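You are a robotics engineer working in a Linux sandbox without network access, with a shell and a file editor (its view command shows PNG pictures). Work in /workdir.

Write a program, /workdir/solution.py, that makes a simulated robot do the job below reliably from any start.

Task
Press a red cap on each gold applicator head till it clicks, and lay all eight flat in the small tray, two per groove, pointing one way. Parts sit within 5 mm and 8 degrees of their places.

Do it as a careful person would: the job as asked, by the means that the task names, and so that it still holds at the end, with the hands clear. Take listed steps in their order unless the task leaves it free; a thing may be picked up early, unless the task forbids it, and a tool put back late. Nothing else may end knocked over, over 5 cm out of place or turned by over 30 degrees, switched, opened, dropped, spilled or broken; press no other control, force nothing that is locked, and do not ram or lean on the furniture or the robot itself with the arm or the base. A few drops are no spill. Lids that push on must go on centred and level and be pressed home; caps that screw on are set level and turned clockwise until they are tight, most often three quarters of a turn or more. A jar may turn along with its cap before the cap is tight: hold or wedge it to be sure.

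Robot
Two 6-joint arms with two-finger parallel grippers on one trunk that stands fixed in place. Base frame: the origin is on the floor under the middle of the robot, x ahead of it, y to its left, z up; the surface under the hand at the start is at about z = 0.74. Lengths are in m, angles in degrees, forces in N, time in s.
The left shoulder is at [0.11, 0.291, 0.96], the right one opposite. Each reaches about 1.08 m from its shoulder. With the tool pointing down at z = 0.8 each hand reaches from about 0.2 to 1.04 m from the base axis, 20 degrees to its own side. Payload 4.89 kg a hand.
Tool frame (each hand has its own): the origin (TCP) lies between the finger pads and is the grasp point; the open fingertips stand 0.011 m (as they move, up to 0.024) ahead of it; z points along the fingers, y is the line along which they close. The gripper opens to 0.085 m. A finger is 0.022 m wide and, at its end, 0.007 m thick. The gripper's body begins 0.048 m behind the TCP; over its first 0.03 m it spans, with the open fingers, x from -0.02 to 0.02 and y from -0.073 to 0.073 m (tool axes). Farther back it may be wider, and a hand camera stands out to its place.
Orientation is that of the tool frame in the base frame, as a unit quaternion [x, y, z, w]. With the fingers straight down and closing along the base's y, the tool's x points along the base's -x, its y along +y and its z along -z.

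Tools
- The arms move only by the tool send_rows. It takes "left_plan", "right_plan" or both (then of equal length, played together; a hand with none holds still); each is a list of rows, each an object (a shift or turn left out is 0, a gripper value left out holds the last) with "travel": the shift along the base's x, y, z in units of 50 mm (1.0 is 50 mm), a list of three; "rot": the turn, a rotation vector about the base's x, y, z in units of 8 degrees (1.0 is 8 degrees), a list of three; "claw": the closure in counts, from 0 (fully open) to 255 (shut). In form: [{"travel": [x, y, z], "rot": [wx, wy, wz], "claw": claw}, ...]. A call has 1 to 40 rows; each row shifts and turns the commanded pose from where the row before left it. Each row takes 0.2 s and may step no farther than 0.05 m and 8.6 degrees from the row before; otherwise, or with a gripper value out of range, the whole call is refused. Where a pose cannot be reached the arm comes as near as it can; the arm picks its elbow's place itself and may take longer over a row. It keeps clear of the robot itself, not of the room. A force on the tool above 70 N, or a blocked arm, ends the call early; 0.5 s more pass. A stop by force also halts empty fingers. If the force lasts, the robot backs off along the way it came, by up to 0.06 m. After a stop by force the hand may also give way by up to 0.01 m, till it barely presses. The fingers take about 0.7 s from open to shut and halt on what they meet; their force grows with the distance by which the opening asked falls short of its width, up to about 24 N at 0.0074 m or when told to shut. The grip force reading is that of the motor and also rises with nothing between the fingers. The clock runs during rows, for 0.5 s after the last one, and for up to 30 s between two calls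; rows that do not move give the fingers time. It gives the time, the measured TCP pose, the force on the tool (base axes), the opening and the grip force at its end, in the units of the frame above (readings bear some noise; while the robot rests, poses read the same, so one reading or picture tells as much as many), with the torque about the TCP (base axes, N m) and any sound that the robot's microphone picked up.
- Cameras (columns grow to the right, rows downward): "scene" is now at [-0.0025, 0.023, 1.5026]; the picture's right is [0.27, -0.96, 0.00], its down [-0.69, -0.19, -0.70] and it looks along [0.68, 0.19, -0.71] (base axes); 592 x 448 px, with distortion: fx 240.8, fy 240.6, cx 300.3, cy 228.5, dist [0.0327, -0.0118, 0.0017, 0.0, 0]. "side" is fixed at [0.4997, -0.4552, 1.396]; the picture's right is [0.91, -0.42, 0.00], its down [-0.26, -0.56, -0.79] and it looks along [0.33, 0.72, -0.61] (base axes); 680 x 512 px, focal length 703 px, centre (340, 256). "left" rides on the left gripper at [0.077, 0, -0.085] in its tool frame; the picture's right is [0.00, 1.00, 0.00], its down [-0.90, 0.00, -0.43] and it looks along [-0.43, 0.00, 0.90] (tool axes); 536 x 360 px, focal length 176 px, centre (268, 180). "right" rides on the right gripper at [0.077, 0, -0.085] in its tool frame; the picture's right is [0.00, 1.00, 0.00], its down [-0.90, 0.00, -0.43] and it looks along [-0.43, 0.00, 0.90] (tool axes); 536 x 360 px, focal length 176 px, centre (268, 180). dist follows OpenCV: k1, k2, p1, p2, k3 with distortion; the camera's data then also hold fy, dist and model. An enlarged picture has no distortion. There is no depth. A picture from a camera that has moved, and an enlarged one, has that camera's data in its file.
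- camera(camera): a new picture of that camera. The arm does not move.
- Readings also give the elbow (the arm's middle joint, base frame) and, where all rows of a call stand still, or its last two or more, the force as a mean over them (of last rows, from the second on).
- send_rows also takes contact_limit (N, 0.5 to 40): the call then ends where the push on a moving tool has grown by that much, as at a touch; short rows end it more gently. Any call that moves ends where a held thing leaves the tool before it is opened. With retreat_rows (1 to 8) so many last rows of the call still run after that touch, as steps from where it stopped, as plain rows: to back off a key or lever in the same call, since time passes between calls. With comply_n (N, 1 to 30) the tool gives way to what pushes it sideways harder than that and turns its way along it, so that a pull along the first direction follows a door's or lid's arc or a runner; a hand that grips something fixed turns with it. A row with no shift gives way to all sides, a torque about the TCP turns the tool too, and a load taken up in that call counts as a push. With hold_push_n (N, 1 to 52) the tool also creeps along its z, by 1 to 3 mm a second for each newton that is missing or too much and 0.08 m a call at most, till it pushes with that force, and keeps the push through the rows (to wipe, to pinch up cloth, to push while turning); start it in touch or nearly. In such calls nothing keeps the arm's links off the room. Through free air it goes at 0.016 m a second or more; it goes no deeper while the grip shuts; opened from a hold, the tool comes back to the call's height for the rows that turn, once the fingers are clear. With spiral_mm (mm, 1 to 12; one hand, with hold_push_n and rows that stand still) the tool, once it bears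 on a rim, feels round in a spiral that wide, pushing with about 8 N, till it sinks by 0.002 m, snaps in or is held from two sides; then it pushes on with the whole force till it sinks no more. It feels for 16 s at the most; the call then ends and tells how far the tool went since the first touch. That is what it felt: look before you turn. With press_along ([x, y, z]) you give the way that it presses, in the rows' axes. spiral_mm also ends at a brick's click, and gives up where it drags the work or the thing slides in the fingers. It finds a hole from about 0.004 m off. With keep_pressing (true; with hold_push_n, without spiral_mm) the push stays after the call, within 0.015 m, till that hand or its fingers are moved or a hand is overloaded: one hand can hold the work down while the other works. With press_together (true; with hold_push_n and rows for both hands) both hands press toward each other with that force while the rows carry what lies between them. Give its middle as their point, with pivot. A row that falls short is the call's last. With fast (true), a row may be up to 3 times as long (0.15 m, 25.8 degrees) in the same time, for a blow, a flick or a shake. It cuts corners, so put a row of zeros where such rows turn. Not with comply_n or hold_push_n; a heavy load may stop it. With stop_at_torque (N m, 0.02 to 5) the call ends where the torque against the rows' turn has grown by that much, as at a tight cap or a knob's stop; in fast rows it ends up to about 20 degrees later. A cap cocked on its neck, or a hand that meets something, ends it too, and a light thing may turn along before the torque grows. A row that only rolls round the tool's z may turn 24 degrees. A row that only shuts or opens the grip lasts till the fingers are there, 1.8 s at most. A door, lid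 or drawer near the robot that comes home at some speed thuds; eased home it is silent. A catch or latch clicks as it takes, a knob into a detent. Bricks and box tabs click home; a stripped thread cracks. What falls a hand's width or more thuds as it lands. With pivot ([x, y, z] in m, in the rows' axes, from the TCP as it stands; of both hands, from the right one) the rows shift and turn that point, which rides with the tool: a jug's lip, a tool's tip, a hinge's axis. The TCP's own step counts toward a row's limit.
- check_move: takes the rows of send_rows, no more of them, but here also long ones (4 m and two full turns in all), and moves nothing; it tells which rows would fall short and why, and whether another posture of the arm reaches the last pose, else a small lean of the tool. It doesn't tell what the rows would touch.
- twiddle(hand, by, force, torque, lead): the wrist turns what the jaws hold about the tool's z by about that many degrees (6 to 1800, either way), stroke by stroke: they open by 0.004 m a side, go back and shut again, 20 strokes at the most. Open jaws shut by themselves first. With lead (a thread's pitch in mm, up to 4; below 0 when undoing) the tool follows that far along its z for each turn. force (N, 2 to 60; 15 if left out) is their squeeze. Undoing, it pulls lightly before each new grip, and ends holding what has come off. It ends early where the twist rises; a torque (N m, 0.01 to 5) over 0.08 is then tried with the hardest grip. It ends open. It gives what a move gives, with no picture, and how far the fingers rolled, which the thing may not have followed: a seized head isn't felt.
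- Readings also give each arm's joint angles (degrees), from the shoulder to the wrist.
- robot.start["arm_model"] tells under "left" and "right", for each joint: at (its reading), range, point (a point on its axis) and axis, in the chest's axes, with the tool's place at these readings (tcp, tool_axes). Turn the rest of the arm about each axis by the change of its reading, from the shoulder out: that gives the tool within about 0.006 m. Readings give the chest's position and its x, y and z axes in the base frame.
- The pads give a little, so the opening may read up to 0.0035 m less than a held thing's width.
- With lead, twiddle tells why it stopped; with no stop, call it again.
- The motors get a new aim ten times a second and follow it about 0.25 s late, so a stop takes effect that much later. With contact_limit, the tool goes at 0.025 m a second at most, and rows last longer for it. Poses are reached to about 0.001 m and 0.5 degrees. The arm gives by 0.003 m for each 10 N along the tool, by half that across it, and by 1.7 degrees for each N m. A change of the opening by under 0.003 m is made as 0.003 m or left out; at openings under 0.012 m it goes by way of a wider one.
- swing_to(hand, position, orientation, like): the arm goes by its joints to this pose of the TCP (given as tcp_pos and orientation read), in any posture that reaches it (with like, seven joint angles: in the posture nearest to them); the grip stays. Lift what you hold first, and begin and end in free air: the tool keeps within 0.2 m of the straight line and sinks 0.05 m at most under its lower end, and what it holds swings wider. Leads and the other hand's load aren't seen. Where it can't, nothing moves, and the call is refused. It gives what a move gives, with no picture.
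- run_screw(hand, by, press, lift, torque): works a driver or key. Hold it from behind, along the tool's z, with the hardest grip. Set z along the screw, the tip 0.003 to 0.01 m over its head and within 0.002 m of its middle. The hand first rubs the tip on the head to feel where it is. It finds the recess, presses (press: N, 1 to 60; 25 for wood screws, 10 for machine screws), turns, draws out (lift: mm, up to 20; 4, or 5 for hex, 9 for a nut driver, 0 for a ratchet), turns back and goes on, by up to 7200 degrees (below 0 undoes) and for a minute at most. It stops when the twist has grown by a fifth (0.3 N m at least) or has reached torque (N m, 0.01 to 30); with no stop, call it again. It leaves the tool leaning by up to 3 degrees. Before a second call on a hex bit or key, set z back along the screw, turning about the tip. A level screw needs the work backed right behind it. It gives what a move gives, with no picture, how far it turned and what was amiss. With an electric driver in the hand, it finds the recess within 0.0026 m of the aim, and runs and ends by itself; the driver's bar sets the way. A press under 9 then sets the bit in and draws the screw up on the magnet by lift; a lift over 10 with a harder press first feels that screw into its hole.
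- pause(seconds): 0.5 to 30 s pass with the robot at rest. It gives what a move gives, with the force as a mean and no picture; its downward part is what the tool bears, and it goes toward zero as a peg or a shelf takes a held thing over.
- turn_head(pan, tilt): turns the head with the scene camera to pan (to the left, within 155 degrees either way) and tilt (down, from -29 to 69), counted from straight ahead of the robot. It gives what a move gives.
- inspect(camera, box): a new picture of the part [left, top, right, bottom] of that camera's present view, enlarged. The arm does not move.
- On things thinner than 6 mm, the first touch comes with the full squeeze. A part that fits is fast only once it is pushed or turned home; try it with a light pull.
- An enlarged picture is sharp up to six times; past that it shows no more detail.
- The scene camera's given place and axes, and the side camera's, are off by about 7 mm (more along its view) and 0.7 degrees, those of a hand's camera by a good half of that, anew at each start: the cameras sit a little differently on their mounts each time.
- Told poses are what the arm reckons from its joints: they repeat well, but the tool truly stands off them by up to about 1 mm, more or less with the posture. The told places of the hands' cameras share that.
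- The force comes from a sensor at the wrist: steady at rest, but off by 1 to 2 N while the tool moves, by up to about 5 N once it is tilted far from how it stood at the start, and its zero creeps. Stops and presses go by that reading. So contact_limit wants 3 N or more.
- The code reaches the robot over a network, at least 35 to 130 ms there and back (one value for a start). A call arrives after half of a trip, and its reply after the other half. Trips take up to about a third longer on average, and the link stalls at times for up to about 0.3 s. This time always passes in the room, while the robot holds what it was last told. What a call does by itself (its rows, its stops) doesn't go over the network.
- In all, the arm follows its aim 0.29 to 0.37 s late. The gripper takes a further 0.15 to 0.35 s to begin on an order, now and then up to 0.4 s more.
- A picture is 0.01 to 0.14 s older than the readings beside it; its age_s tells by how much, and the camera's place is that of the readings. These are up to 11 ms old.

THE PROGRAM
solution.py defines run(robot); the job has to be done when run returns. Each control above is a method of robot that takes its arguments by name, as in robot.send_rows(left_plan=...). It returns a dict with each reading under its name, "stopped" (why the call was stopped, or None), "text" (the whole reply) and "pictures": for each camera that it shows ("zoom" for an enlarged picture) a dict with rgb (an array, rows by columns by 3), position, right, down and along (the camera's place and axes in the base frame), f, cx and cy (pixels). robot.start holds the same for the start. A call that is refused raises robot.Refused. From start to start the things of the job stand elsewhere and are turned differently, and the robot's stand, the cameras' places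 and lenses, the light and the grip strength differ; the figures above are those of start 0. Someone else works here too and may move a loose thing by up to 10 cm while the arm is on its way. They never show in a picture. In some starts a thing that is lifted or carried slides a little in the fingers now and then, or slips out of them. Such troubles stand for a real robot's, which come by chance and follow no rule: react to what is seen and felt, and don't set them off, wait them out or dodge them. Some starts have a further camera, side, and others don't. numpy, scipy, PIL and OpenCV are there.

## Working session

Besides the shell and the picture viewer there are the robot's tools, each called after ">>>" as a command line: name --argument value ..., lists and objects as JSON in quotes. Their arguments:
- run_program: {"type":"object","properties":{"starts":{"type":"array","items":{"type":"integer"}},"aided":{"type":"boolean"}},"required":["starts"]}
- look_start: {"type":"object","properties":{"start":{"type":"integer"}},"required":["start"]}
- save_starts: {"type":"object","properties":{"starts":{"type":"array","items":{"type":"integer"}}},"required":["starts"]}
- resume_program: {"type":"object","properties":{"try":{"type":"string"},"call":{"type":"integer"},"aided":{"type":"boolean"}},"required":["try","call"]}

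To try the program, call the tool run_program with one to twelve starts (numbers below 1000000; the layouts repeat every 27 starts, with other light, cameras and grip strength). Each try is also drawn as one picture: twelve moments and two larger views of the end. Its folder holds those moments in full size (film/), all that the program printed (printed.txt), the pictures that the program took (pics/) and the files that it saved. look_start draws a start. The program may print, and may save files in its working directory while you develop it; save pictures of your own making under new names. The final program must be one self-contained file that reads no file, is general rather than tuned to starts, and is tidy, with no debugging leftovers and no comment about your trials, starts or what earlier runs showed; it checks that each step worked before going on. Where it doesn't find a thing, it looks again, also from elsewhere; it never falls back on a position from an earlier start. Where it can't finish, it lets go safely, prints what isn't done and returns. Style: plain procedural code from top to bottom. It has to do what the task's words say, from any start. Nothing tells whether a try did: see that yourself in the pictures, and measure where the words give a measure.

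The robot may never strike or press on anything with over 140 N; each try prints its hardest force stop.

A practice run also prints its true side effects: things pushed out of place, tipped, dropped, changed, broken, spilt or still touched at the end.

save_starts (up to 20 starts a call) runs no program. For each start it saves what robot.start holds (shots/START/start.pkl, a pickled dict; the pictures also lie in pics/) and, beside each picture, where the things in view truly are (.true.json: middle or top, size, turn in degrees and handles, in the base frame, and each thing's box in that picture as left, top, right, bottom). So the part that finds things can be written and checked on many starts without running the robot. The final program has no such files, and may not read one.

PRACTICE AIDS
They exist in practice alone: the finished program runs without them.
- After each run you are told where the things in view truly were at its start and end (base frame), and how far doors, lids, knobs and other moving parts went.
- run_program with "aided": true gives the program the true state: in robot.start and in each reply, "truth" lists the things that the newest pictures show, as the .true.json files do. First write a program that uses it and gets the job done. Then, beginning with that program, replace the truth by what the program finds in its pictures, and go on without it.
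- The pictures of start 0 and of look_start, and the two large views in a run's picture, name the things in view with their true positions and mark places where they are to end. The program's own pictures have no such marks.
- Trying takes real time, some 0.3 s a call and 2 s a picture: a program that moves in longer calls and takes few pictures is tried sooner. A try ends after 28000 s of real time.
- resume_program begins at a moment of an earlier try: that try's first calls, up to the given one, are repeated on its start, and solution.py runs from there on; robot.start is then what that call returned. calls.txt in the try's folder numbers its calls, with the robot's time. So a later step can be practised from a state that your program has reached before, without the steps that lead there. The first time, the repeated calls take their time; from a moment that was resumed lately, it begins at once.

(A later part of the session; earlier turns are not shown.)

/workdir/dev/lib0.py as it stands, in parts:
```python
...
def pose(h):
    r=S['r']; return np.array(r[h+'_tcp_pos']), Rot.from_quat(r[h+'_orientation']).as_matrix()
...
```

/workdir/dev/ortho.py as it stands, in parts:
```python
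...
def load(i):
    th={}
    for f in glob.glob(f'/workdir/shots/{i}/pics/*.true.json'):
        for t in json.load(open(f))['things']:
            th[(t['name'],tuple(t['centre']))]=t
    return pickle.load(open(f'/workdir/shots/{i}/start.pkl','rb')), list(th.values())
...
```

View /workdir/b.png

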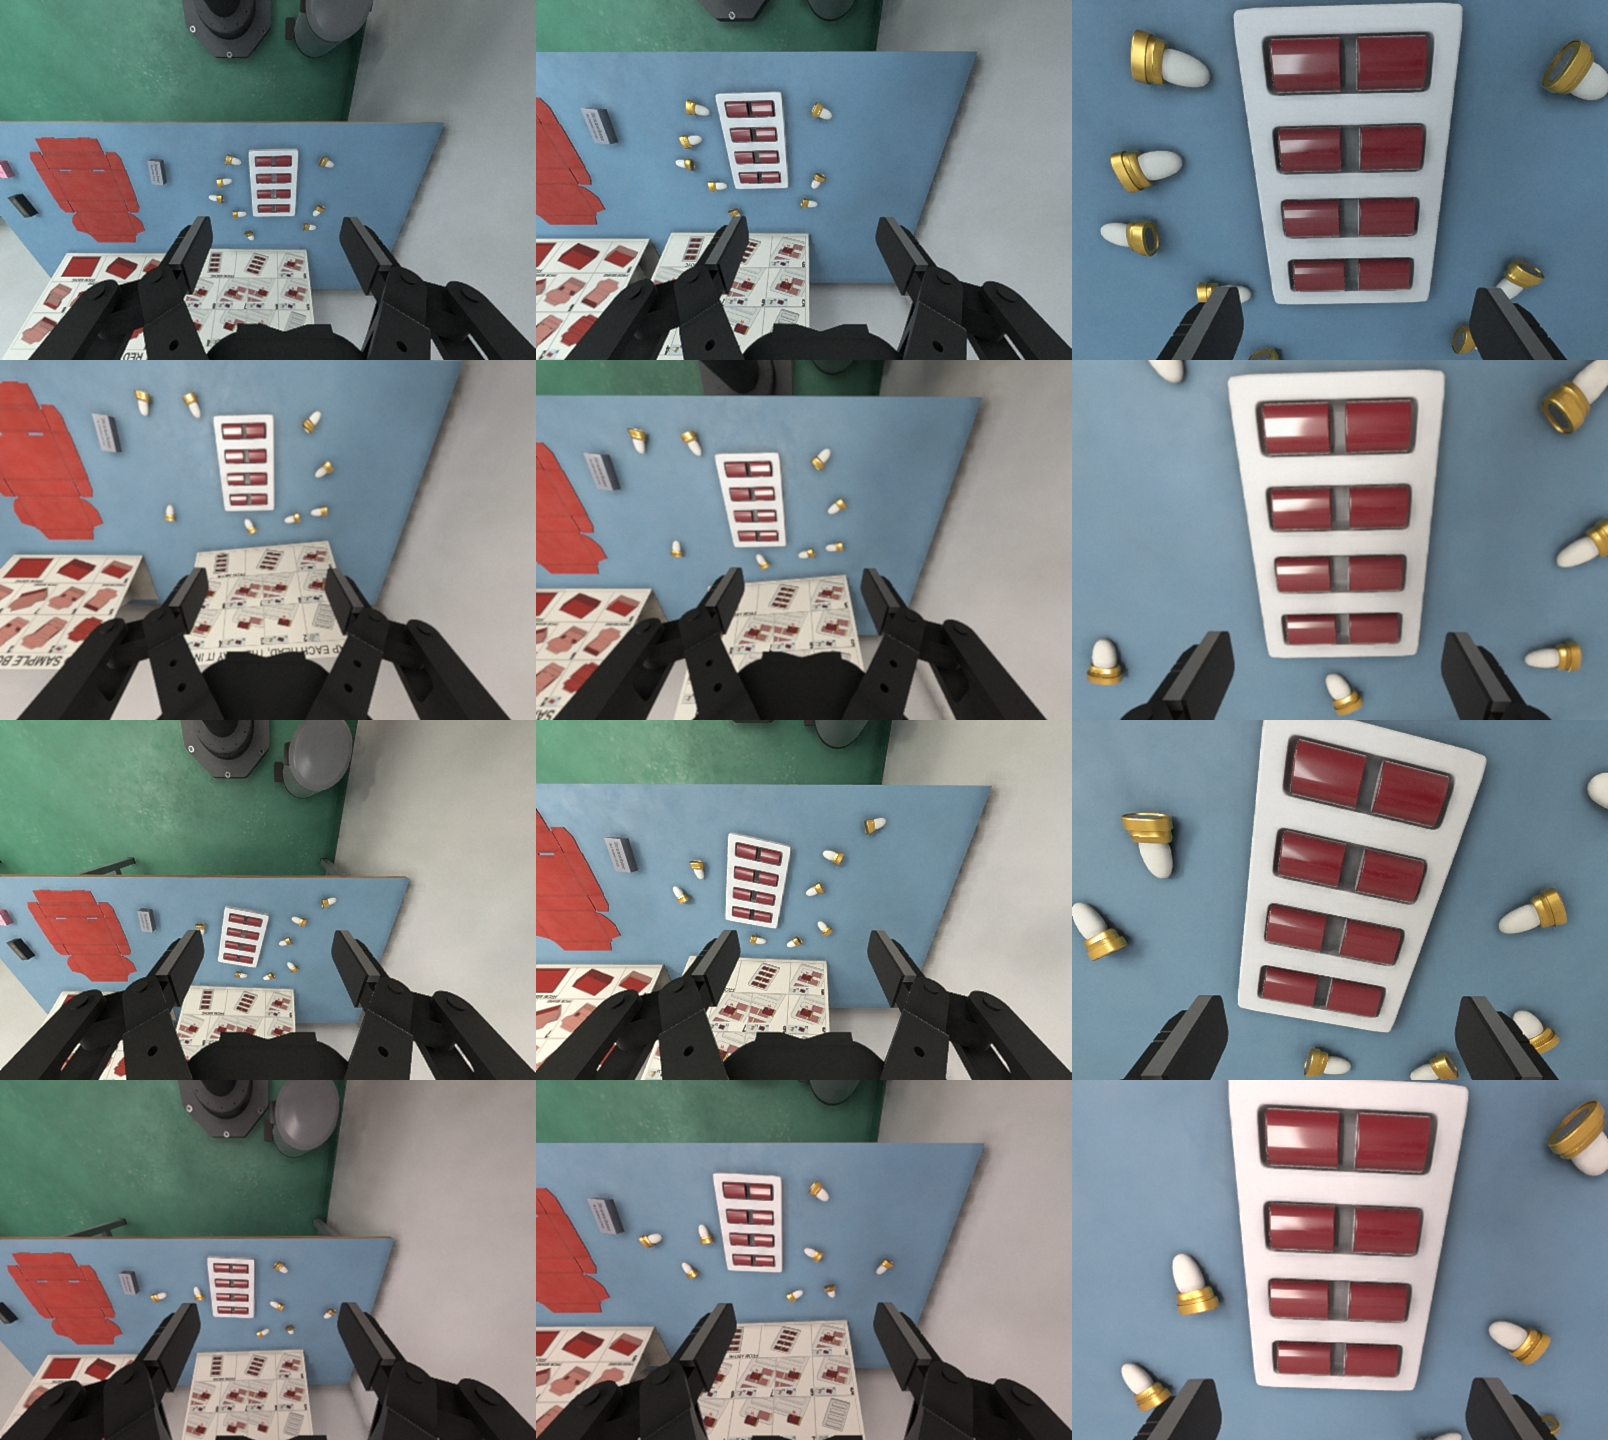

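View /workdir/a.png

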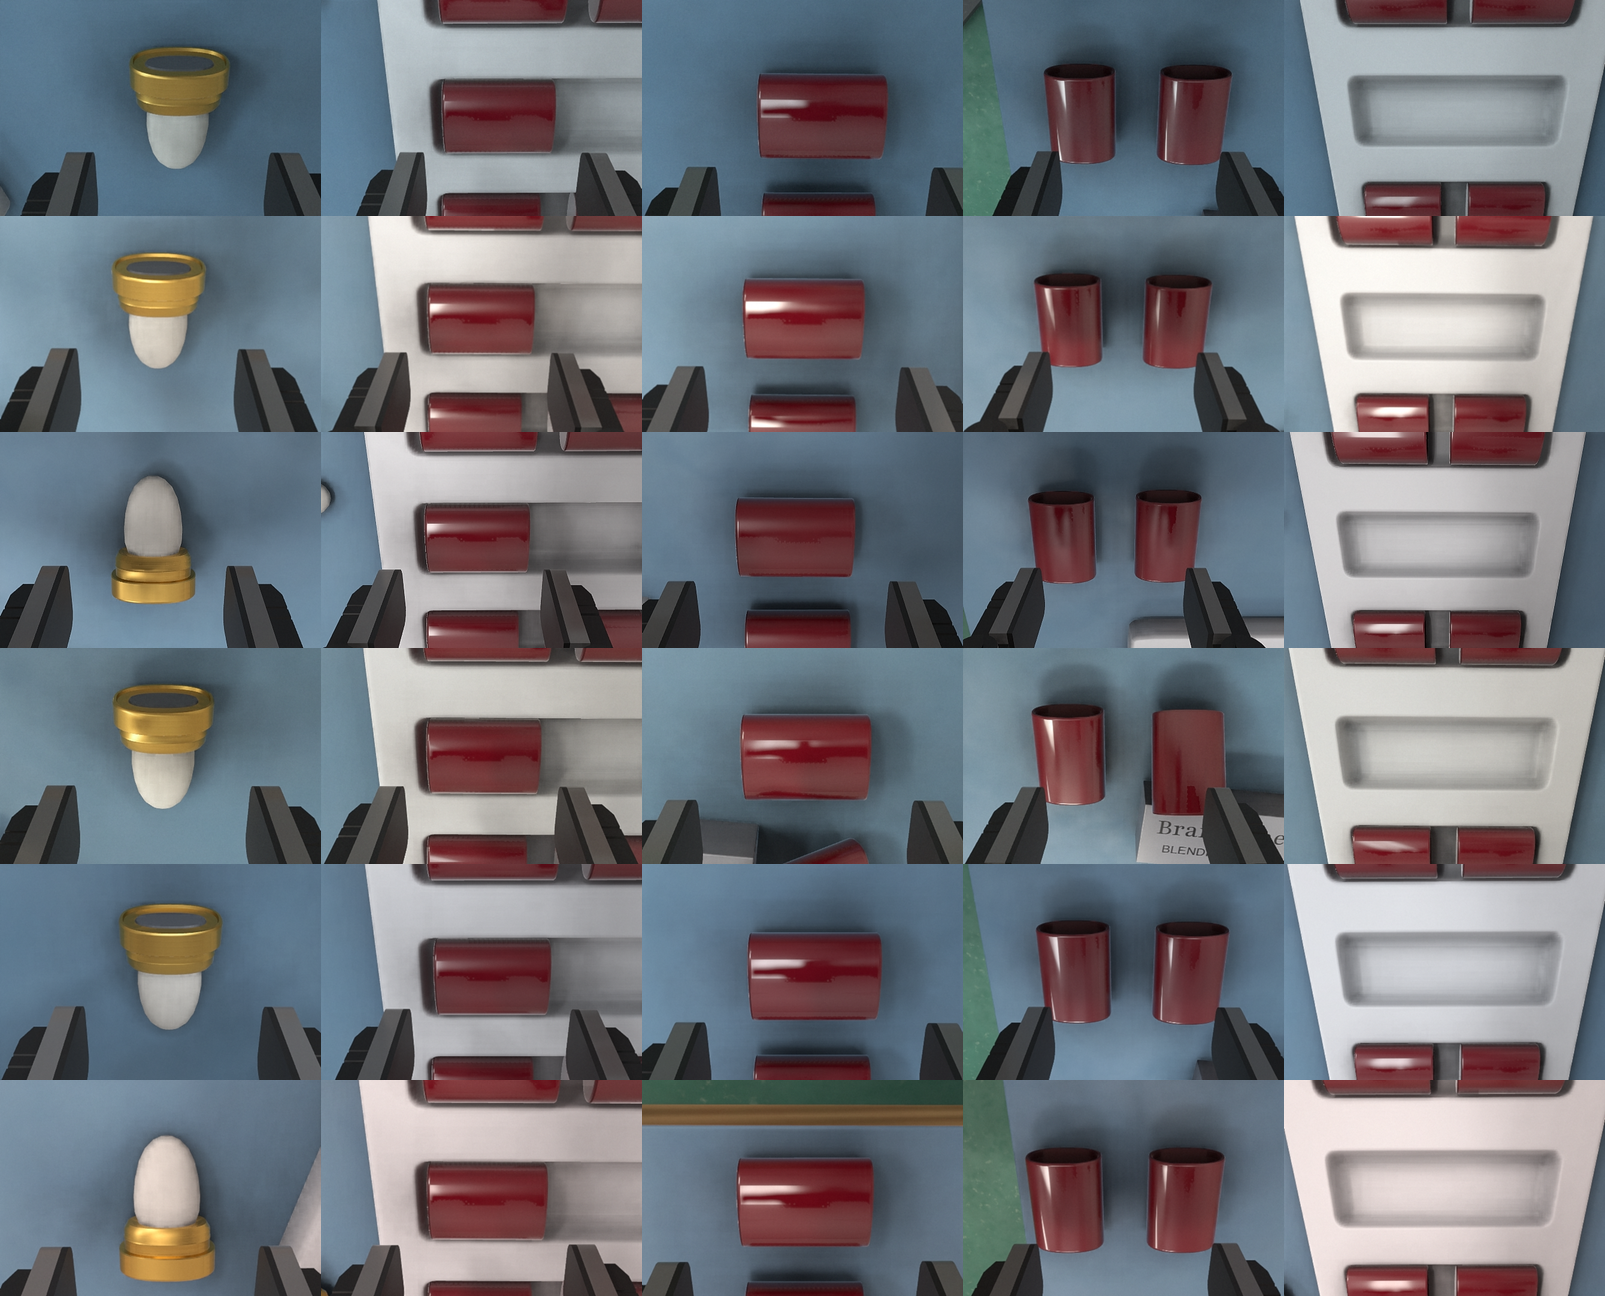

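```bash
cd /workdir; cat > dev/col.py <<'E'
import pickle, numpy as np, cv2
ims=[]
for s in [0,2,5,7,12,19]:
    D=pickle.load(open(f'runs/007_start{s}/data.pkl','rb'))
    def med(k,x,y): return np.median(D[k][0]['rgb'][y-5:y+5,x-5:x+5].reshape(-1,3),0)
    tray=med('g1',268,90); tab=med('h0_0',60,60); tab2=med('g1',10,300); tip=med('h0_0',290,240)
    f=lambda c: np.round([np.log(c[0]/c[1]),np.log(c[2]/c[1])],2)
    print(s,'tray',tray,f(tray),'table',tab,f(tab),tab2,f(tab2),'rel',np.round(f(tab)-f(tray),2), 'noise',np.std(np.diff(D['h0_0'][0]['rgb'][30:90,30:90].astype(float),axis=0),axis=(0,1)).round(1))
    H=np.zeros((300,300))
    for k in ['h0_0','h0_1','h1_0','h1_1','c1','ct1','cv0','o2']:
        if k not in D: continue
        a=cv2.GaussianBlur(D[k][0]['rgb'].astype('f4'),(0,0),0.8)/(tray/tray.mean())+4
        u=np.log(a[...,0]/a[...,1]); v=np.log(a[...,2]/a[...,1])
        H+=np.histogram2d(v.ravel(),u.ravel(),300,[[-1.5,1.5],[-1,2]])[0]
    im=cv2.applyColorMap((np.log1p(H)/np.log1p(H.max())*255).astype('u1'),cv2.COLORMAP_INFERNO)
    im=cv2.resize(im,(540,540),interpolation=cv2.INTER_NEAREST)
    for k in range(7): cv2.line(im,(k*90,0),(k*90,540),(90,90,90)); cv2.line(im,(0,k*90),(540,k*90),(90,90,90))
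    ims.append(im)
cv2.imwrite('a.png',np.vstack([np.hstack(ims[:3]),np.hstack(ims[3:])]))
E
python3 dev/col.py
```

```text
0 tray [176. 187. 192.] [-0.06  0.03] table [ 91. 121. 144.] [-0.28  0.17] [ 92. 123. 145.] [-0.29  0.16] rel [-0.22  0.14] noise [1.4 1.5 1.5]
2 tray [247. 244. 238.] [ 0.01 -0.02] table [128. 155. 172.] [-0.19  0.1 ] [127. 153. 170.] [-0.19  0.11] rel [-0.2   0.12] noise [1.2 1.2 1.2]
5 tray [205. 203. 203.] [0.01 0.  ] table [106. 130. 150.] [-0.2   0.14] [109. 134. 153.] [-0.21  0.13] rel [-0.21  0.14] noise [1. 1. 1.]
7 tray [210. 209. 204.] [ 0.   -0.02] table [106. 129. 142.] [-0.2  0.1] [118. 143. 158.] [-0.19  0.1 ] rel [-0.2   0.12] noise [1.3 1.3 1.3]
12 tray [218. 220. 225.] [-0.01  0.02] table [ 95. 122. 143.] [-0.25  0.16] [114. 143. 167.] [-0.23  0.16] rel [-0.24  0.14] noise [0.9 0.9 0.9]
19 tray [241. 229. 227.] [ 0.05 -0.01] table [121.  144.  162.5] [-0.17  0.12] [114. 134. 152.] [-0.16  0.13] rel [-0.22  0.13] noise [1.1 1.2 1.2]
```

View /workdir/a.png

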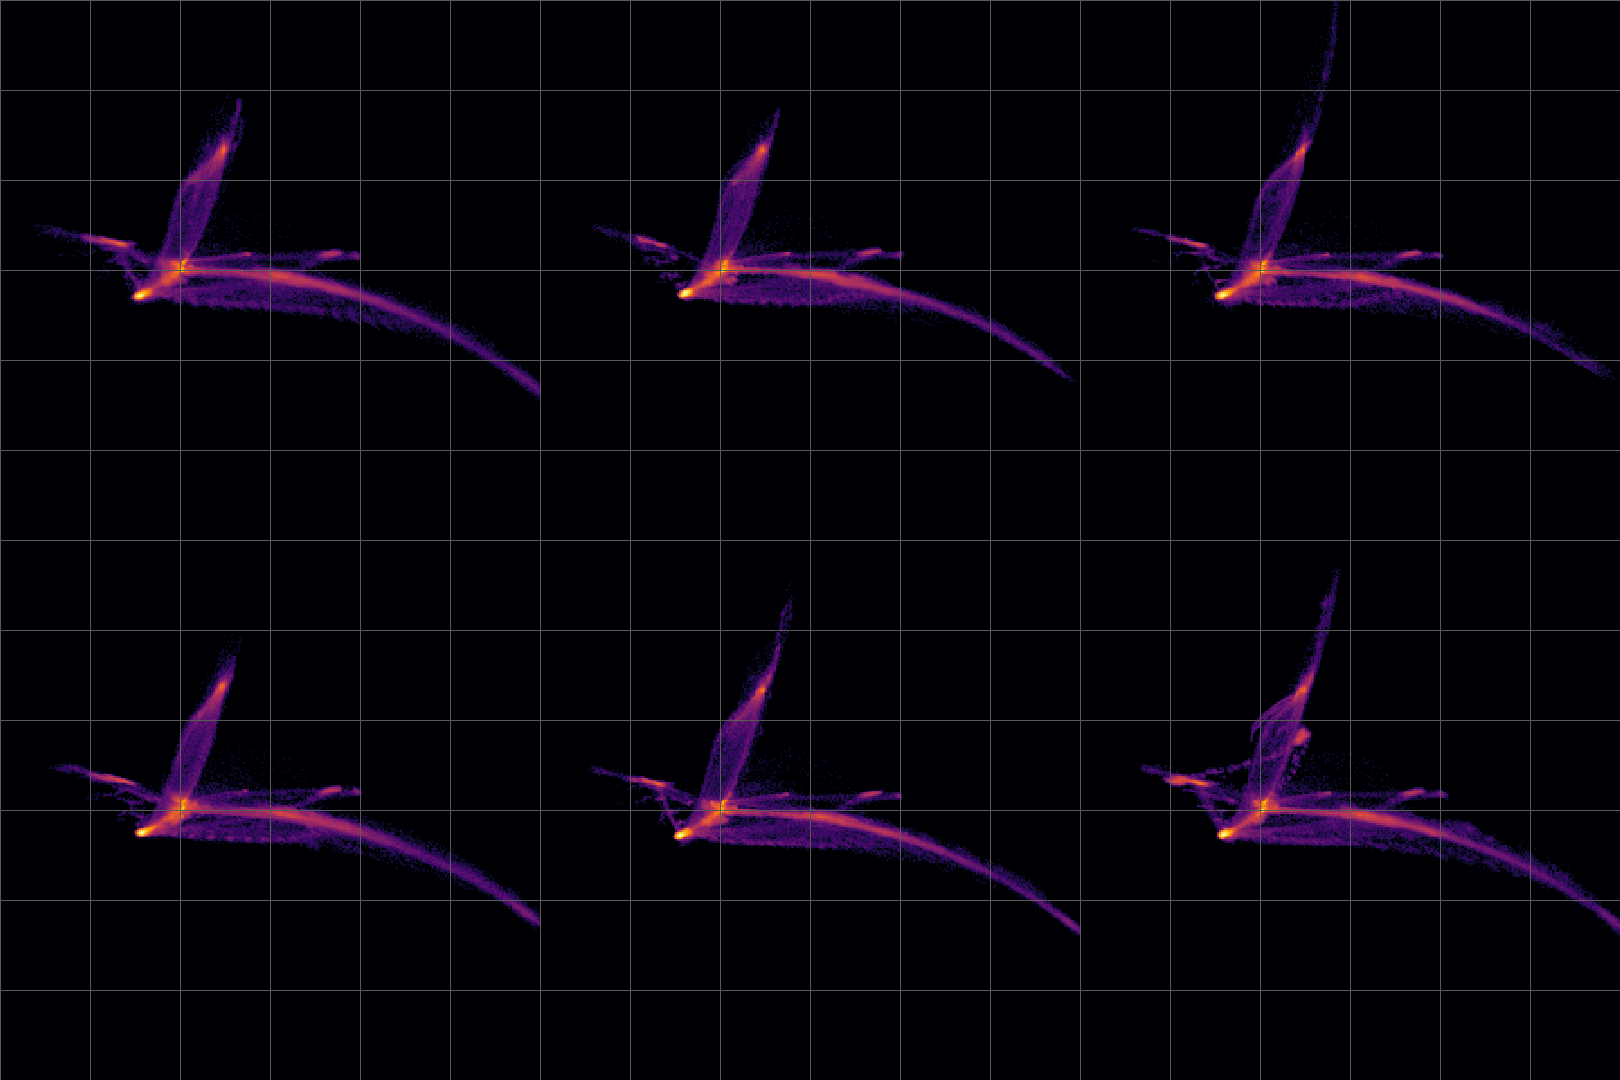

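```bash
cd /workdir; cat > dev/vis0.py <<'E'
import pickle, numpy as np, cv2
from scipy import ndimage as ndi
from scipy.optimize import least_squares
from scipy.spatial.transform import Rotation as Rot
def rotz(a): return Rot.from_euler('z',a,degrees=True).as_matrix()
def chroma(rgb,wb=(0,0)):
    a=np.log(cv2.GaussianBlur(rgb.astype('f4'),(0,0),0.7)+4)
    return a[...,0]-a[...,1]-wb[0], a[...,2]-a[...,1]-wb[1], a[...,1]
def balance(rgb):
    u,v,g=chroma(rgb); m=(v-u>0.22)&(v>0.04)
    return np.median(u[m])+0.215, np.median(v[m])-0.135
def mkview(p,wb):
    u,v,g=chroma(p['rgb'],wb)
    table=(v-u>0.18)&(v>0.03)
    lvl=np.median(g[table]) if table.any() else np.median(g)
    return dict(rgb=p['rgb'],C=np.array(p['position']),A=np.array([p['right'],p['down'],p['along']]),f=p['f'],c=np.array([p['cx'],p['cy']]),
      table=table,gold=(v<-0.2)&(u>-0.12)&(u<-v+0.1),red=(u>0.17)&(v>-0.15),white=(np.abs(v-u)<0.18)&(np.abs(u+v)<0.2)&(g>lvl-0.25),blue=v-u,g=g)
def project(V,P,cor=None):
    q=(P-V['C'])@V['A'].T
    if cor is not None: q=Rot.from_rotvec(cor[3:]).apply(q-cor[:3])
    return V['c']+V['f']*q[...,:2]/q[...,2:]-0.5
def samp(im,uv): return ndi.map_coordinates(im,[uv[...,1],uv[...,0]],order=1,mode='constant',cval=np.nan)
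def tray_edges(V,pose,cor,size,zt,reach,sides='both'):
    R=rotz(pose[2]); out=[]
    for ax,sg in((0,1),(0,-1),(1,1),(1,-1)):
        n=np.zeros(3); n[ax]=sg
        t=np.linspace(-size[1-ax]/2+0.012,size[1-ax]/2-0.012,40)
        q=np.zeros((40,3)); q[:,ax]=sg*size[ax]/2; q[:,1-ax]=t
        vis=(V['C']-[pose[0],pose[1],0])@R@n>size[ax]/2
        if vis and sides=='top': continue
        q[:,2]=0 if vis else 0.014
        P=q@R.T+[pose[0],pose[1],zt]
        uv=project(V,P,cor); d=uv[-1]-uv[0]; nn=np.array([d[1],-d[0]])/np.linalg.norm(d)
        if nn@(project(V,P[:1]+R@n*0.001,cor)[0]-uv[0])<0: nn=-nn
        s=np.arange(-reach,reach+.1,0.5)
        pts=uv[:,None]+s[None,:,None]*nn
        b=samp(V['blue'],pts)-0.18; w=samp(V['white'].astype('f4'),pts-3*nn); tb=samp(V['table'].astype('f4'),pts+3*nn)
        hit=(b[:,:-1]<0)&(b[:,1:]>=0)&(w[:,1:]>0.5)&(tb[:,1:]>0.5)
        for i in np.where(hit.any(1))[0]:
            js=np.where(hit[i])[0]; j=js[np.argmin(np.abs(s[js]))]
            e=uv[i]+nn*(s[j]+0.5*b[i,j]/(b[i,j]-b[i,j+1]))
            out.append(np.r_[ax,sg,t[i],q[i,2],e,nn])
    return np.array(out).reshape(-1,8)
def tray_res(V,E,pose,cor,size,zt,bias=0):
    ax=E[:,0].astype(int); q=np.zeros((len(E),3)); i=np.arange(len(E))
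    q[i,ax]=E[:,1]*np.array(size)[ax]/2; q[i,1-ax]=E[:,2]; q[:,2]=E[:,3]
    uv=project(V,q@rotz(pose[2]).T+[pose[0],pose[1],zt],cor)
    return ((E[:,4:6]-uv)*E[:,6:8]).sum(1)-bias
def calibrate(D,keys,size,free=False,sides='top',zt=0.74,show=True):
    wb=balance(D['o2'][0]['rgb'])
    T=[t for t in D['truth'] if 'tray' in t['name']][0]
    Vs=[mkview(D[k][0],wb) for k in keys if k in D]
    x=np.r_[T['centre'][:2],T['yaw']+90,np.zeros(6),size,0]
    for reach in (25,8,3):
        Es=[tray_edges(V,x[:3],x[3:9],x[9:11],zt,reach,sides) for V in Vs]
        def f(x): return np.r_[np.concatenate([tray_res(V,E,x[:3],x[3:9],x[9:11],zt,x[11]) for V,E in zip(Vs,Es)]),(x[9:11]-size)*(1 if free else 1e6),x[11]*(0.01 if free else 1e3)]
        r=least_squares(f,x,loss='soft_l1',f_scale=0.5,x_scale='jac'); x=r.x
    if show: print('tray',np.round(x[:2]-T['centre'][:2],4)*1000,round(x[2]-T['yaw']-90,2),'cam',np.round(x[3:6]*1000,2),np.round(np.degrees(x[6:9]),2),'size',np.round(x[9:11]*1000,2),'bias %.2f'%x[11],'rms',[round(float(np.sqrt(np.mean(tray_res(V,E,x[:3],x[3:9],x[9:11],zt,x[11])**2))),2) for V,E in zip(Vs,Es)])
    return x,wb
if __name__=='__main__':
  for s in [0,2,5,7,12,19]:
    D=pickle.load(open(f'runs/007_start{s}/data.pkl','rb'))
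    p,r=D['k2']; R=Rot.from_quat(r['left_orientation']).as_matrix()
    print('==',s,'mount',np.round(R.T@(p['position']-r['left_tcp_pos']),4),np.round(R.T@p['along'],3),D['o2'][0]['f'],'touch %.1f'%(D['touch'][0][2]*1000-763.8))
    calibrate(D,['k%d'%i for i in range(8)],[0.227,0.141],True)
    calibrate(D,['k%d'%i for i in range(8)],[0.227,0.141])
    calibrate(D,['k%d'%i for i in range(5)],[0.227,0.141])
    calibrate(D,['k%d'%i for i in range(8)],[0.227,0.141],sides='both')
E
python3 dev/vis0.py
```

```text
== 0 mount [ 0.0766  0.0007 -0.0857] [-0.429  0.     0.903] 176.2 touch -0.2
tray [-0.7  1.6] 0.21 cam [-4.77 -2.63  3.72] [0.08 0.28 0.04] size [223.63 138.38] bias 1.35 rms [0.22, 0.14, 0.16, 0.19, 0.19, 0.19, 0.21, 0.2]
tray [-0.7  1.6] 0.33 cam [-5.28 -2.24  2.32] [-0.05  0.17  0.14] size [227. 141.] bias 0.00 rms [0.36, 0.15, 0.15, 0.2, 0.24, 0.23, 0.28, 0.25]
tray [-0.6  1.8] -15.47 cam [16.22 -0.71  3.14] [ -0.1    7.01 -14.1 ] size [227. 141.] bias 0.00 rms [0.27, 0.18, 0.17, 0.13, 0.16]
tray [-0.7  1.6] 0.32 cam [-5.06 -1.93  2.45] [-0.1   0.22  0.14] size [227. 141.] bias 0.00 rms [0.33, 0.67, 0.15, 0.69, 0.17, 0.28, 0.38, 0.39]
== 2 mount [ 0.0762 -0.0004 -0.0855] [-0.429  0.001  0.903] 176.2 touch 0.0
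tray [ 0.4 -0.3] 0.41 cam [ 0.78  0.64 -8.3 ] [0.27 0.03 0.14] size [226.02 140.4 ] bias 0.49 rms [0.28, 0.21, 0.19, 0.25, 0.32, 0.38, 0.31, 0.15]
tray [ 0.4 -0.3] 0.44 cam [ 0.59  0.91 -8.48] [ 0.19 -0.01  0.17] size [227. 141.] bias 0.00 rms [0.36, 0.19, 0.15, 0.28, 0.4, 0.35, 0.29, 0.2]
tray [ 0.5 -0.3] -5.91 cam [ 8.41  2.36 -8.09] [-0.01  2.56 -5.6 ] size [227. 141.] bias 0.00 rms [0.34, 0.19, 0.18, 0.24, 0.29]
tray [ 0.4 -0.3] 0.44 cam [ 0.71  1.1  -8.39] [0.16 0.01 0.17] size [227. 141.] bias 0.00 rms [0.31, 0.9, 0.19, 0.37, 0.38, 0.42, 0.3, 0.25]
== 5 mount [ 0.0765 -0.0005 -0.0859] [-0.429  0.001  0.903] 176.2 touch 0.2
tray [-0.   0.3] 0.09 cam [ 3.21  0.66 -9.64] [ 0.18 -0.11 -0.01] size [226.2 140.8] bias -0.15 rms [0.19, 0.24, 0.21, 0.24, 0.28, 0.29, 0.34, 0.32]
tray [0.  0.3] 0.14 cam [  3.19   0.62 -10.66] [ 0.2  -0.13  0.04] size [227. 141.] bias -0.00 rms [0.2, 0.23, 0.21, 0.29, 0.37, 0.37, 0.35, 0.27]
tray [-0.4  0.3] 26.21 cam [-32.87   7.02  -7.51] [  0.16 -11.46  23.54] size [227. 141.] bias 0.00 rms [0.18, 0.22, 0.17, 0.27, 0.22]
tray [0.  0.3] 0.13 cam [  3.28   0.88 -10.55] [ 0.16 -0.11  0.03] size [227. 141.] bias 0.00 rms [0.17, 0.48, 0.17, 0.48, 0.3, 0.45, 0.45, 0.31]
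== 7 mount [ 0.0769 -0.0012 -0.0857] [-0.429  0.002  0.903] 176.2 touch 1.0
tray [-0.1 -0.4] -0.01 cam [-0.09  1.19  4.43] [-0.08 -0.06  0.25] size [223.65 138.29] bias 1.75 rms [0.32, 0.2, 0.25, 0.27, 0.2, 0.2, 0.21, 0.34]
tray [-0.1 -0.5] 0.1 cam [-0.92  1.51  3.6 ] [-0.22 -0.24  0.33] size [227. 141.] bias 0.00 rms [0.6, 0.18, 0.24, 0.23, 0.24, 0.31, 0.3, 0.38]
tray [-0.2 -0.3] 12.81 cam [-16.36   4.37   4.54] [-0.47 -5.55 11.85] size [227. 141.] bias 0.00 rms [0.42, 0.19, 0.26, 0.22, 0.21]
tray [-0.1 -0.4] 0.14 cam [-0.71  2.14  3.82] [-0.32 -0.19  0.36] size [227. 141.] bias 0.00 rms [0.44, 0.79, 0.44, 0.87, 0.3, 0.32, 0.3, 0.71]
== 12 mount [ 0.0767 -0.0006 -0.0853] [-0.431 -0.001  0.902] 176.2 touch 1.2
tray [ 1.3 -1.2] 0.42 cam [-2.19 -0.03  6.68] [0.18 0.17 0.22] size [225.49 139.81] bias 0.93 rms [0.29, 0.15, 0.32, 0.4, 0.22, 0.2, 0.25, 0.39]
tray [ 1.3 -1.2] 0.47 cam [-2.61  0.15  6.54] [0.1  0.08 0.26] size [227. 141.] bias 0.00 rms [0.44, 0.18, 0.36, 0.39, 0.19, 0.23, 0.3, 0.43]
tray [ 1.4 -1.1] 4.65 cam [-8.08  1.84  6.8 ] [-0.18 -1.76  4.04] size [227. 141.] bias 0.00 rms [0.39, 0.19, 0.23, 0.29, 0.24]
tray [ 1.3 -1.2] 0.48 cam [-2.49  0.41  6.69] [0.08 0.1  0.27] size [227. 141.] bias 0.00 rms [0.37, 0.72, 0.4, 0.67, 0.25, 0.26, 0.23, 0.55]
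== 19 mount [ 0.0774 -0.0003 -0.0855] [-0.429  0.002  0.903] 176.2 touch -0.9
tray [-1.3  1.2] -0.02 cam [-0.78 -3.76 12.68] [-0.03 -0.13 -0.34] size [222.15 137.35] bias 1.95 rms [0.36, 0.2, 0.22, 0.2, 0.22, 0.27, 0.26, 0.4]
tray [-1.3  1.2] 0.11 cam [-1.46 -3.37 10.63] [-0.2  -0.29 -0.22] size [227. 141.] bias 0.00 rms [0.52, 0.24, 0.32, 0.23, 0.34, 0.38, 0.34, 0.44]
tray [-1.4  1.1] 3.24 cam [-4.7  -2.32 11.13] [-0.37 -1.45  2.63] size [227. 141.] bias 0.00 rms [0.29, 0.26, 0.21, 0.2, 0.21]
tray [-1.3  1.2] 0.13 cam [-1.39 -3.11 10.81] [-0.23 -0.27 -0.21] size [227. 141.] bias 0.00 rms [0.37, 0.78, 0.32, 0.81, 0.28, 0.5, 0.47, 0.53]
```

```bash
cd /workdir; ls; ls dev runs; cat dev/lib0.py; cat dev/vis0.py
```

```text
a.png
b.png
dev
pics
runs
shots
show.py
solution.py
start0
dev:
col.py
lib0.py
mont.py
mont2.py
ortho.py
vis0.py

runs:
003_start0
004_start0
005_start0
006_start0
006_start11
006_start14
006_start2
006_start3
006_start4
006_start5
006_start8
007_start0
007_start12
007_start19
007_start2
007_start5
007_start7
import numpy as np, pickle, time
from scipy.spatial.transform import Rotation as Rot
S={}
def note(r):
    S['r']=r
    return r
def pose(h):
    r=S['r']; return np.array(r[h+'_tcp_pos']), Rot.from_quat(r[h+'_orientation']).as_matrix()
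def down(yaw=0,tilt=0):
    # yaw about z of the standard pose, tilt about the tool's y
    return Rot.from_euler('z',yaw,degrees=True).as_matrix()@np.diag([-1.,1,-1])@Rot.from_euler('y',tilt,degrees=True).as_matrix()
def rows(p0,R0,p,R,claw=None,step=0.045,astep=8.0,n=None):
    d=np.array(p)-p0; w=np.degrees(Rot.from_matrix(R@R0.T).as_rotvec())
    n=n or max(1,int(np.ceil(max(np.linalg.norm(d)/step,np.linalg.norm(w)/astep))))
    row={'travel':(d/n/0.05).tolist(),'rot':(w/n/8).tolist()}
    if claw is not None: row['claw']=claw
    return [dict(row) for _ in range(n)]
CMD={}
def tip(g): return (-33+np.sqrt(57.15**2-(g*500-5.5)**2))/1000
def cnt(g): return float(np.clip((0.0853-g)/0.000333,0,255))
def go(robot,h,p,R=None,claw=None,step=0.045,astep=8.0,**k):
    p0,R0=CMD.get(h) or pose(h)
    if R is None: R=R0
    p=np.array(p,float)
    pl=rows(p0,R0,p,R,claw,step,astep)
    for i in range(0,len(pl),40):
        t=time.time()
        r=note(robot.send_rows(**{h+'_plan':pl[i:i+40]},**k))
        if r['stopped']: break
    p1,R1=pose(h)
    CMD[h]=(p1,R1) if r['stopped'] else (p,R)
    print('go',h,np.round(p,4),'err',np.round((p1-p)*1000,1),np.round(np.degrees(Rot.from_matrix(R1@R.T).as_rotvec()),2),'t',r['t'],'F',r[h+'_wrist_force'],'gap',r[h+'_finger_gap'],r[h+'_grasp_force'],extra(r))
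    return r
def claw(robot,h,c,n=1):
    r=note(robot.send_rows(**{h+'_plan':[{'claw':c}]*n}))
    print('claw',h,c,r[h+'_finger_gap'],r[h+'_grasp_force'],r[h+'_wrist_force'],r[h+'_tcp_pos'],r['t'],extra(r))
    return r
def proj(c,P):
    d=np.array(P)-c['position']; z=d@c['along']
    return np.stack([c['cx']+c['f']*(d@c['right'])/z,c['cy']+c['f']*(d@c['down'])/z],-1)
def zoom_at(robot,h,P,half=45,tag=None):
    p,R=pose(h)
    c=dict(position=p+R@[0.077,0,-0.085],right=R@[0,1,0],down=R@[-0.9026,0,-0.4305],along=R@[-0.4305,0,0.9026],f=176.2,cx=268,cy=180)
    u,v=proj(c,P)
    box=[int(u-half),int(v-half*0.67),int(u+half),int(v+half*0.67)]
    t=time.time()
    r=robot.inspect(camera=h,box=box)
    z=r['pictures']['zoom']
    print('zoom',tag,box,z['rgb'].shape,z['f'],z['cx'],z['cy'],'real %.1f'%(time.time()-t))
    if tag: pickle.dump((z,S['r'][h+'_tcp_pos'],S['r'][h+'_orientation']),open(tag+'.pkl','wb'))
    return z
def truth(robot,name,near,cam='side'):
    r=robot.camera(camera=cam)
    L=[t for t in r['truth'] if name in t['name']]
    t=min(L,key=lambda t:np.linalg.norm(np.array(t['centre'])[:2]-near[:2]))
    print('truth',t['name'],t['centre'],t['yaw'],t['tilt'],t['foot_top_z'])
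    return t
def extra(r):
    return [l for l in r['text'].split('\n') if not l.startswith(('left_','right_','chest','head pan','t:','left j','right j'))]
import pickle, numpy as np, cv2
from scipy import ndimage as ndi
from scipy.optimize import least_squares
from scipy.spatial.transform import Rotation as Rot
def rotz(a): return Rot.from_euler('z',a,degrees=True).as_matrix()
def chroma(rgb,wb=(0,0)):
    a=np.log(cv2.GaussianBlur(rgb.astype('f4'),(0,0),0.7)+4)
    return a[...,0]-a[...,1]-wb[0], a[...,2]-a[...,1]-wb[1], a[...,1]
def balance(rgb):
    u,v,g=chroma(rgb); m=(v-u>0.22)&(v>0.04)
    return np.median(u[m])+0.215, np.median(v[m])-0.135
def mkview(p,wb):
    u,v,g=chroma(p['rgb'],wb)
    table=(v-u>0.18)&(v>0.03)
    lvl=np.median(g[table]) if table.any() else np.median(g)
    return dict(rgb=p['rgb'],C=np.array(p['position']),A=np.array([p['right'],p['down'],p['along']]),f=p['f'],c=np.array([p['cx'],p['cy']]),
      table=table,gold=(v<-0.2)&(u>-0.12)&(u<-v+0.1),red=(u>0.17)&(v>-0.15),white=(np.abs(v-u)<0.18)&(np.abs(u+v)<0.2)&(g>lvl-0.25),blue=v-u,g=g)
def project(V,P,cor=None):
    q=(P-V['C'])@V['A'].T
    if cor is not None: q=Rot.from_rotvec(cor[3:]).apply(q-cor[:3])
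    return V['c']+V['f']*q[...,:2]/q[...,2:]-0.5
def samp(im,uv): return ndi.map_coordinates(im,[uv[...,1],uv[...,0]],order=1,mode='constant',cval=np.nan)
def tray_edges(V,pose,cor,size,zt,reach,sides='both'):
    R=rotz(pose[2]); out=[]
    for ax,sg in((0,1),(0,-1),(1,1),(1,-1)):
        n=np.zeros(3); n[ax]=sg
        t=np.linspace(-size[1-ax]/2+0.012,size[1-ax]/2-0.012,40)
        q=np.zeros((40,3)); q[:,ax]=sg*size[ax]/2; q[:,1-ax]=t
        vis=(V['C']-[pose[0],pose[1],0])@R@n>size[ax]/2
        if vis and sides=='top': continue
        q[:,2]=0 if vis else 0.014
        P=q@R.T+[pose[0],pose[1],zt]
        uv=project(V,P,cor); d=uv[-1]-uv[0]; nn=np.array([d[1],-d[0]])/np.linalg.norm(d)
        if nn@(project(V,P[:1]+R@n*0.001,cor)[0]-uv[0])<0: nn=-nn
        s=np.arange(-reach,reach+.1,0.5)
        pts=uv[:,None]+s[None,:,None]*nn
        b=samp(V['blue'],pts)-0.18; w=samp(V['white'].astype('f4'),pts-3*nn); tb=samp(V['table'].astype('f4'),pts+3*nn)
        hit=(b[:,:-1]<0)&(b[:,1:]>=0)&(w[:,1:]>0.5)&(tb[:,1:]>0.5)
        for i in np.where(hit.any(1))[0]:
            js=np.where(hit[i])[0]; j=js[np.argmin(np.abs(s[js]))]
            e=uv[i]+nn*(s[j]+0.5*b[i,j]/(b[i,j]-b[i,j+1]))
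            out.append(np.r_[ax,sg,t[i],q[i,2],e,nn])
    return np.array(out).reshape(-1,8)
def tray_res(V,E,pose,cor,size,zt,bias=0):
    ax=E[:,0].astype(int); q=np.zeros((len(E),3)); i=np.arange(len(E))
    q[i,ax]=E[:,1]*np.array(size)[ax]/2; q[i,1-ax]=E[:,2]; q[:,2]=E[:,3]
    uv=project(V,q@rotz(pose[2]).T+[pose[0],pose[1],zt],cor)
    return ((E[:,4:6]-uv)*E[:,6:8]).sum(1)-bias
def calibrate(D,keys,size,free=False,sides='top',zt=0.74,show=True):
    wb=balance(D['o2'][0]['rgb'])
    T=[t for t in D['truth'] if 'tray' in t['name']][0]
    Vs=[mkview(D[k][0],wb) for k in keys if k in D]
    x=np.r_[T['centre'][:2],T['yaw']+90,np.zeros(6),size,0]
    for reach in (25,8,3):
        Es=[tray_edges(V,x[:3],x[3:9],x[9:11],zt,reach,sides) for V in Vs]
        def f(x): return np.r_[np.concatenate([tray_res(V,E,x[:3],x[3:9],x[9:11],zt,x[11]) for V,E in zip(Vs,Es)]),(x[9:11]-size)*(1 if free else 1e6),x[11]*(0.01 if free else 1e3)]
        r=least_squares(f,x,loss='soft_l1',f_scale=0.5,x_scale='jac'); x=r.x
    if show: print('tray',np.round(x[:2]-T['centre'][:2],4)*1000,round(x[2]-T['yaw']-90,2),'cam',np.round(x[3:6]*1000,2),np.round(np.degrees(x[6:9]),2),'size',np.round(x[9:11]*1000,2),'bias %.2f'%x[11],'rms',[round(float(np.sqrt(np.mean(tray_res(V,E,x[:3],x[3:9],x[9:11],zt,x[11])**2))),2) for V,E in zip(Vs,Es)])
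    return x,wb
if __name__=='__main__':
  for s in [0,2,5,7,12,19]:
    D=pickle.load(open(f'runs/007_start{s}/data.pkl','rb'))
    p,r=D['k2']; R=Rot.from_quat(r['left_orientation']).as_matrix()
    print('==',s,'mount',np.round(R.T@(p['position']-r['left_tcp_pos']),4),np.round(R.T@p['along'],3),D['o2'][0]['f'],'touch %.1f'%(D['touch'][0][2]*1000-763.8))
    calibrate(D,['k%d'%i for i in range(8)],[0.227,0.141],True)
    calibrate(D,['k%d'%i for i in range(8)],[0.227,0.141])
    calibrate(D,['k%d'%i for i in range(5)],[0.227,0.141])
    calibrate(D,['k%d'%i for i in range(8)],[0.227,0.141],sides='both')
```

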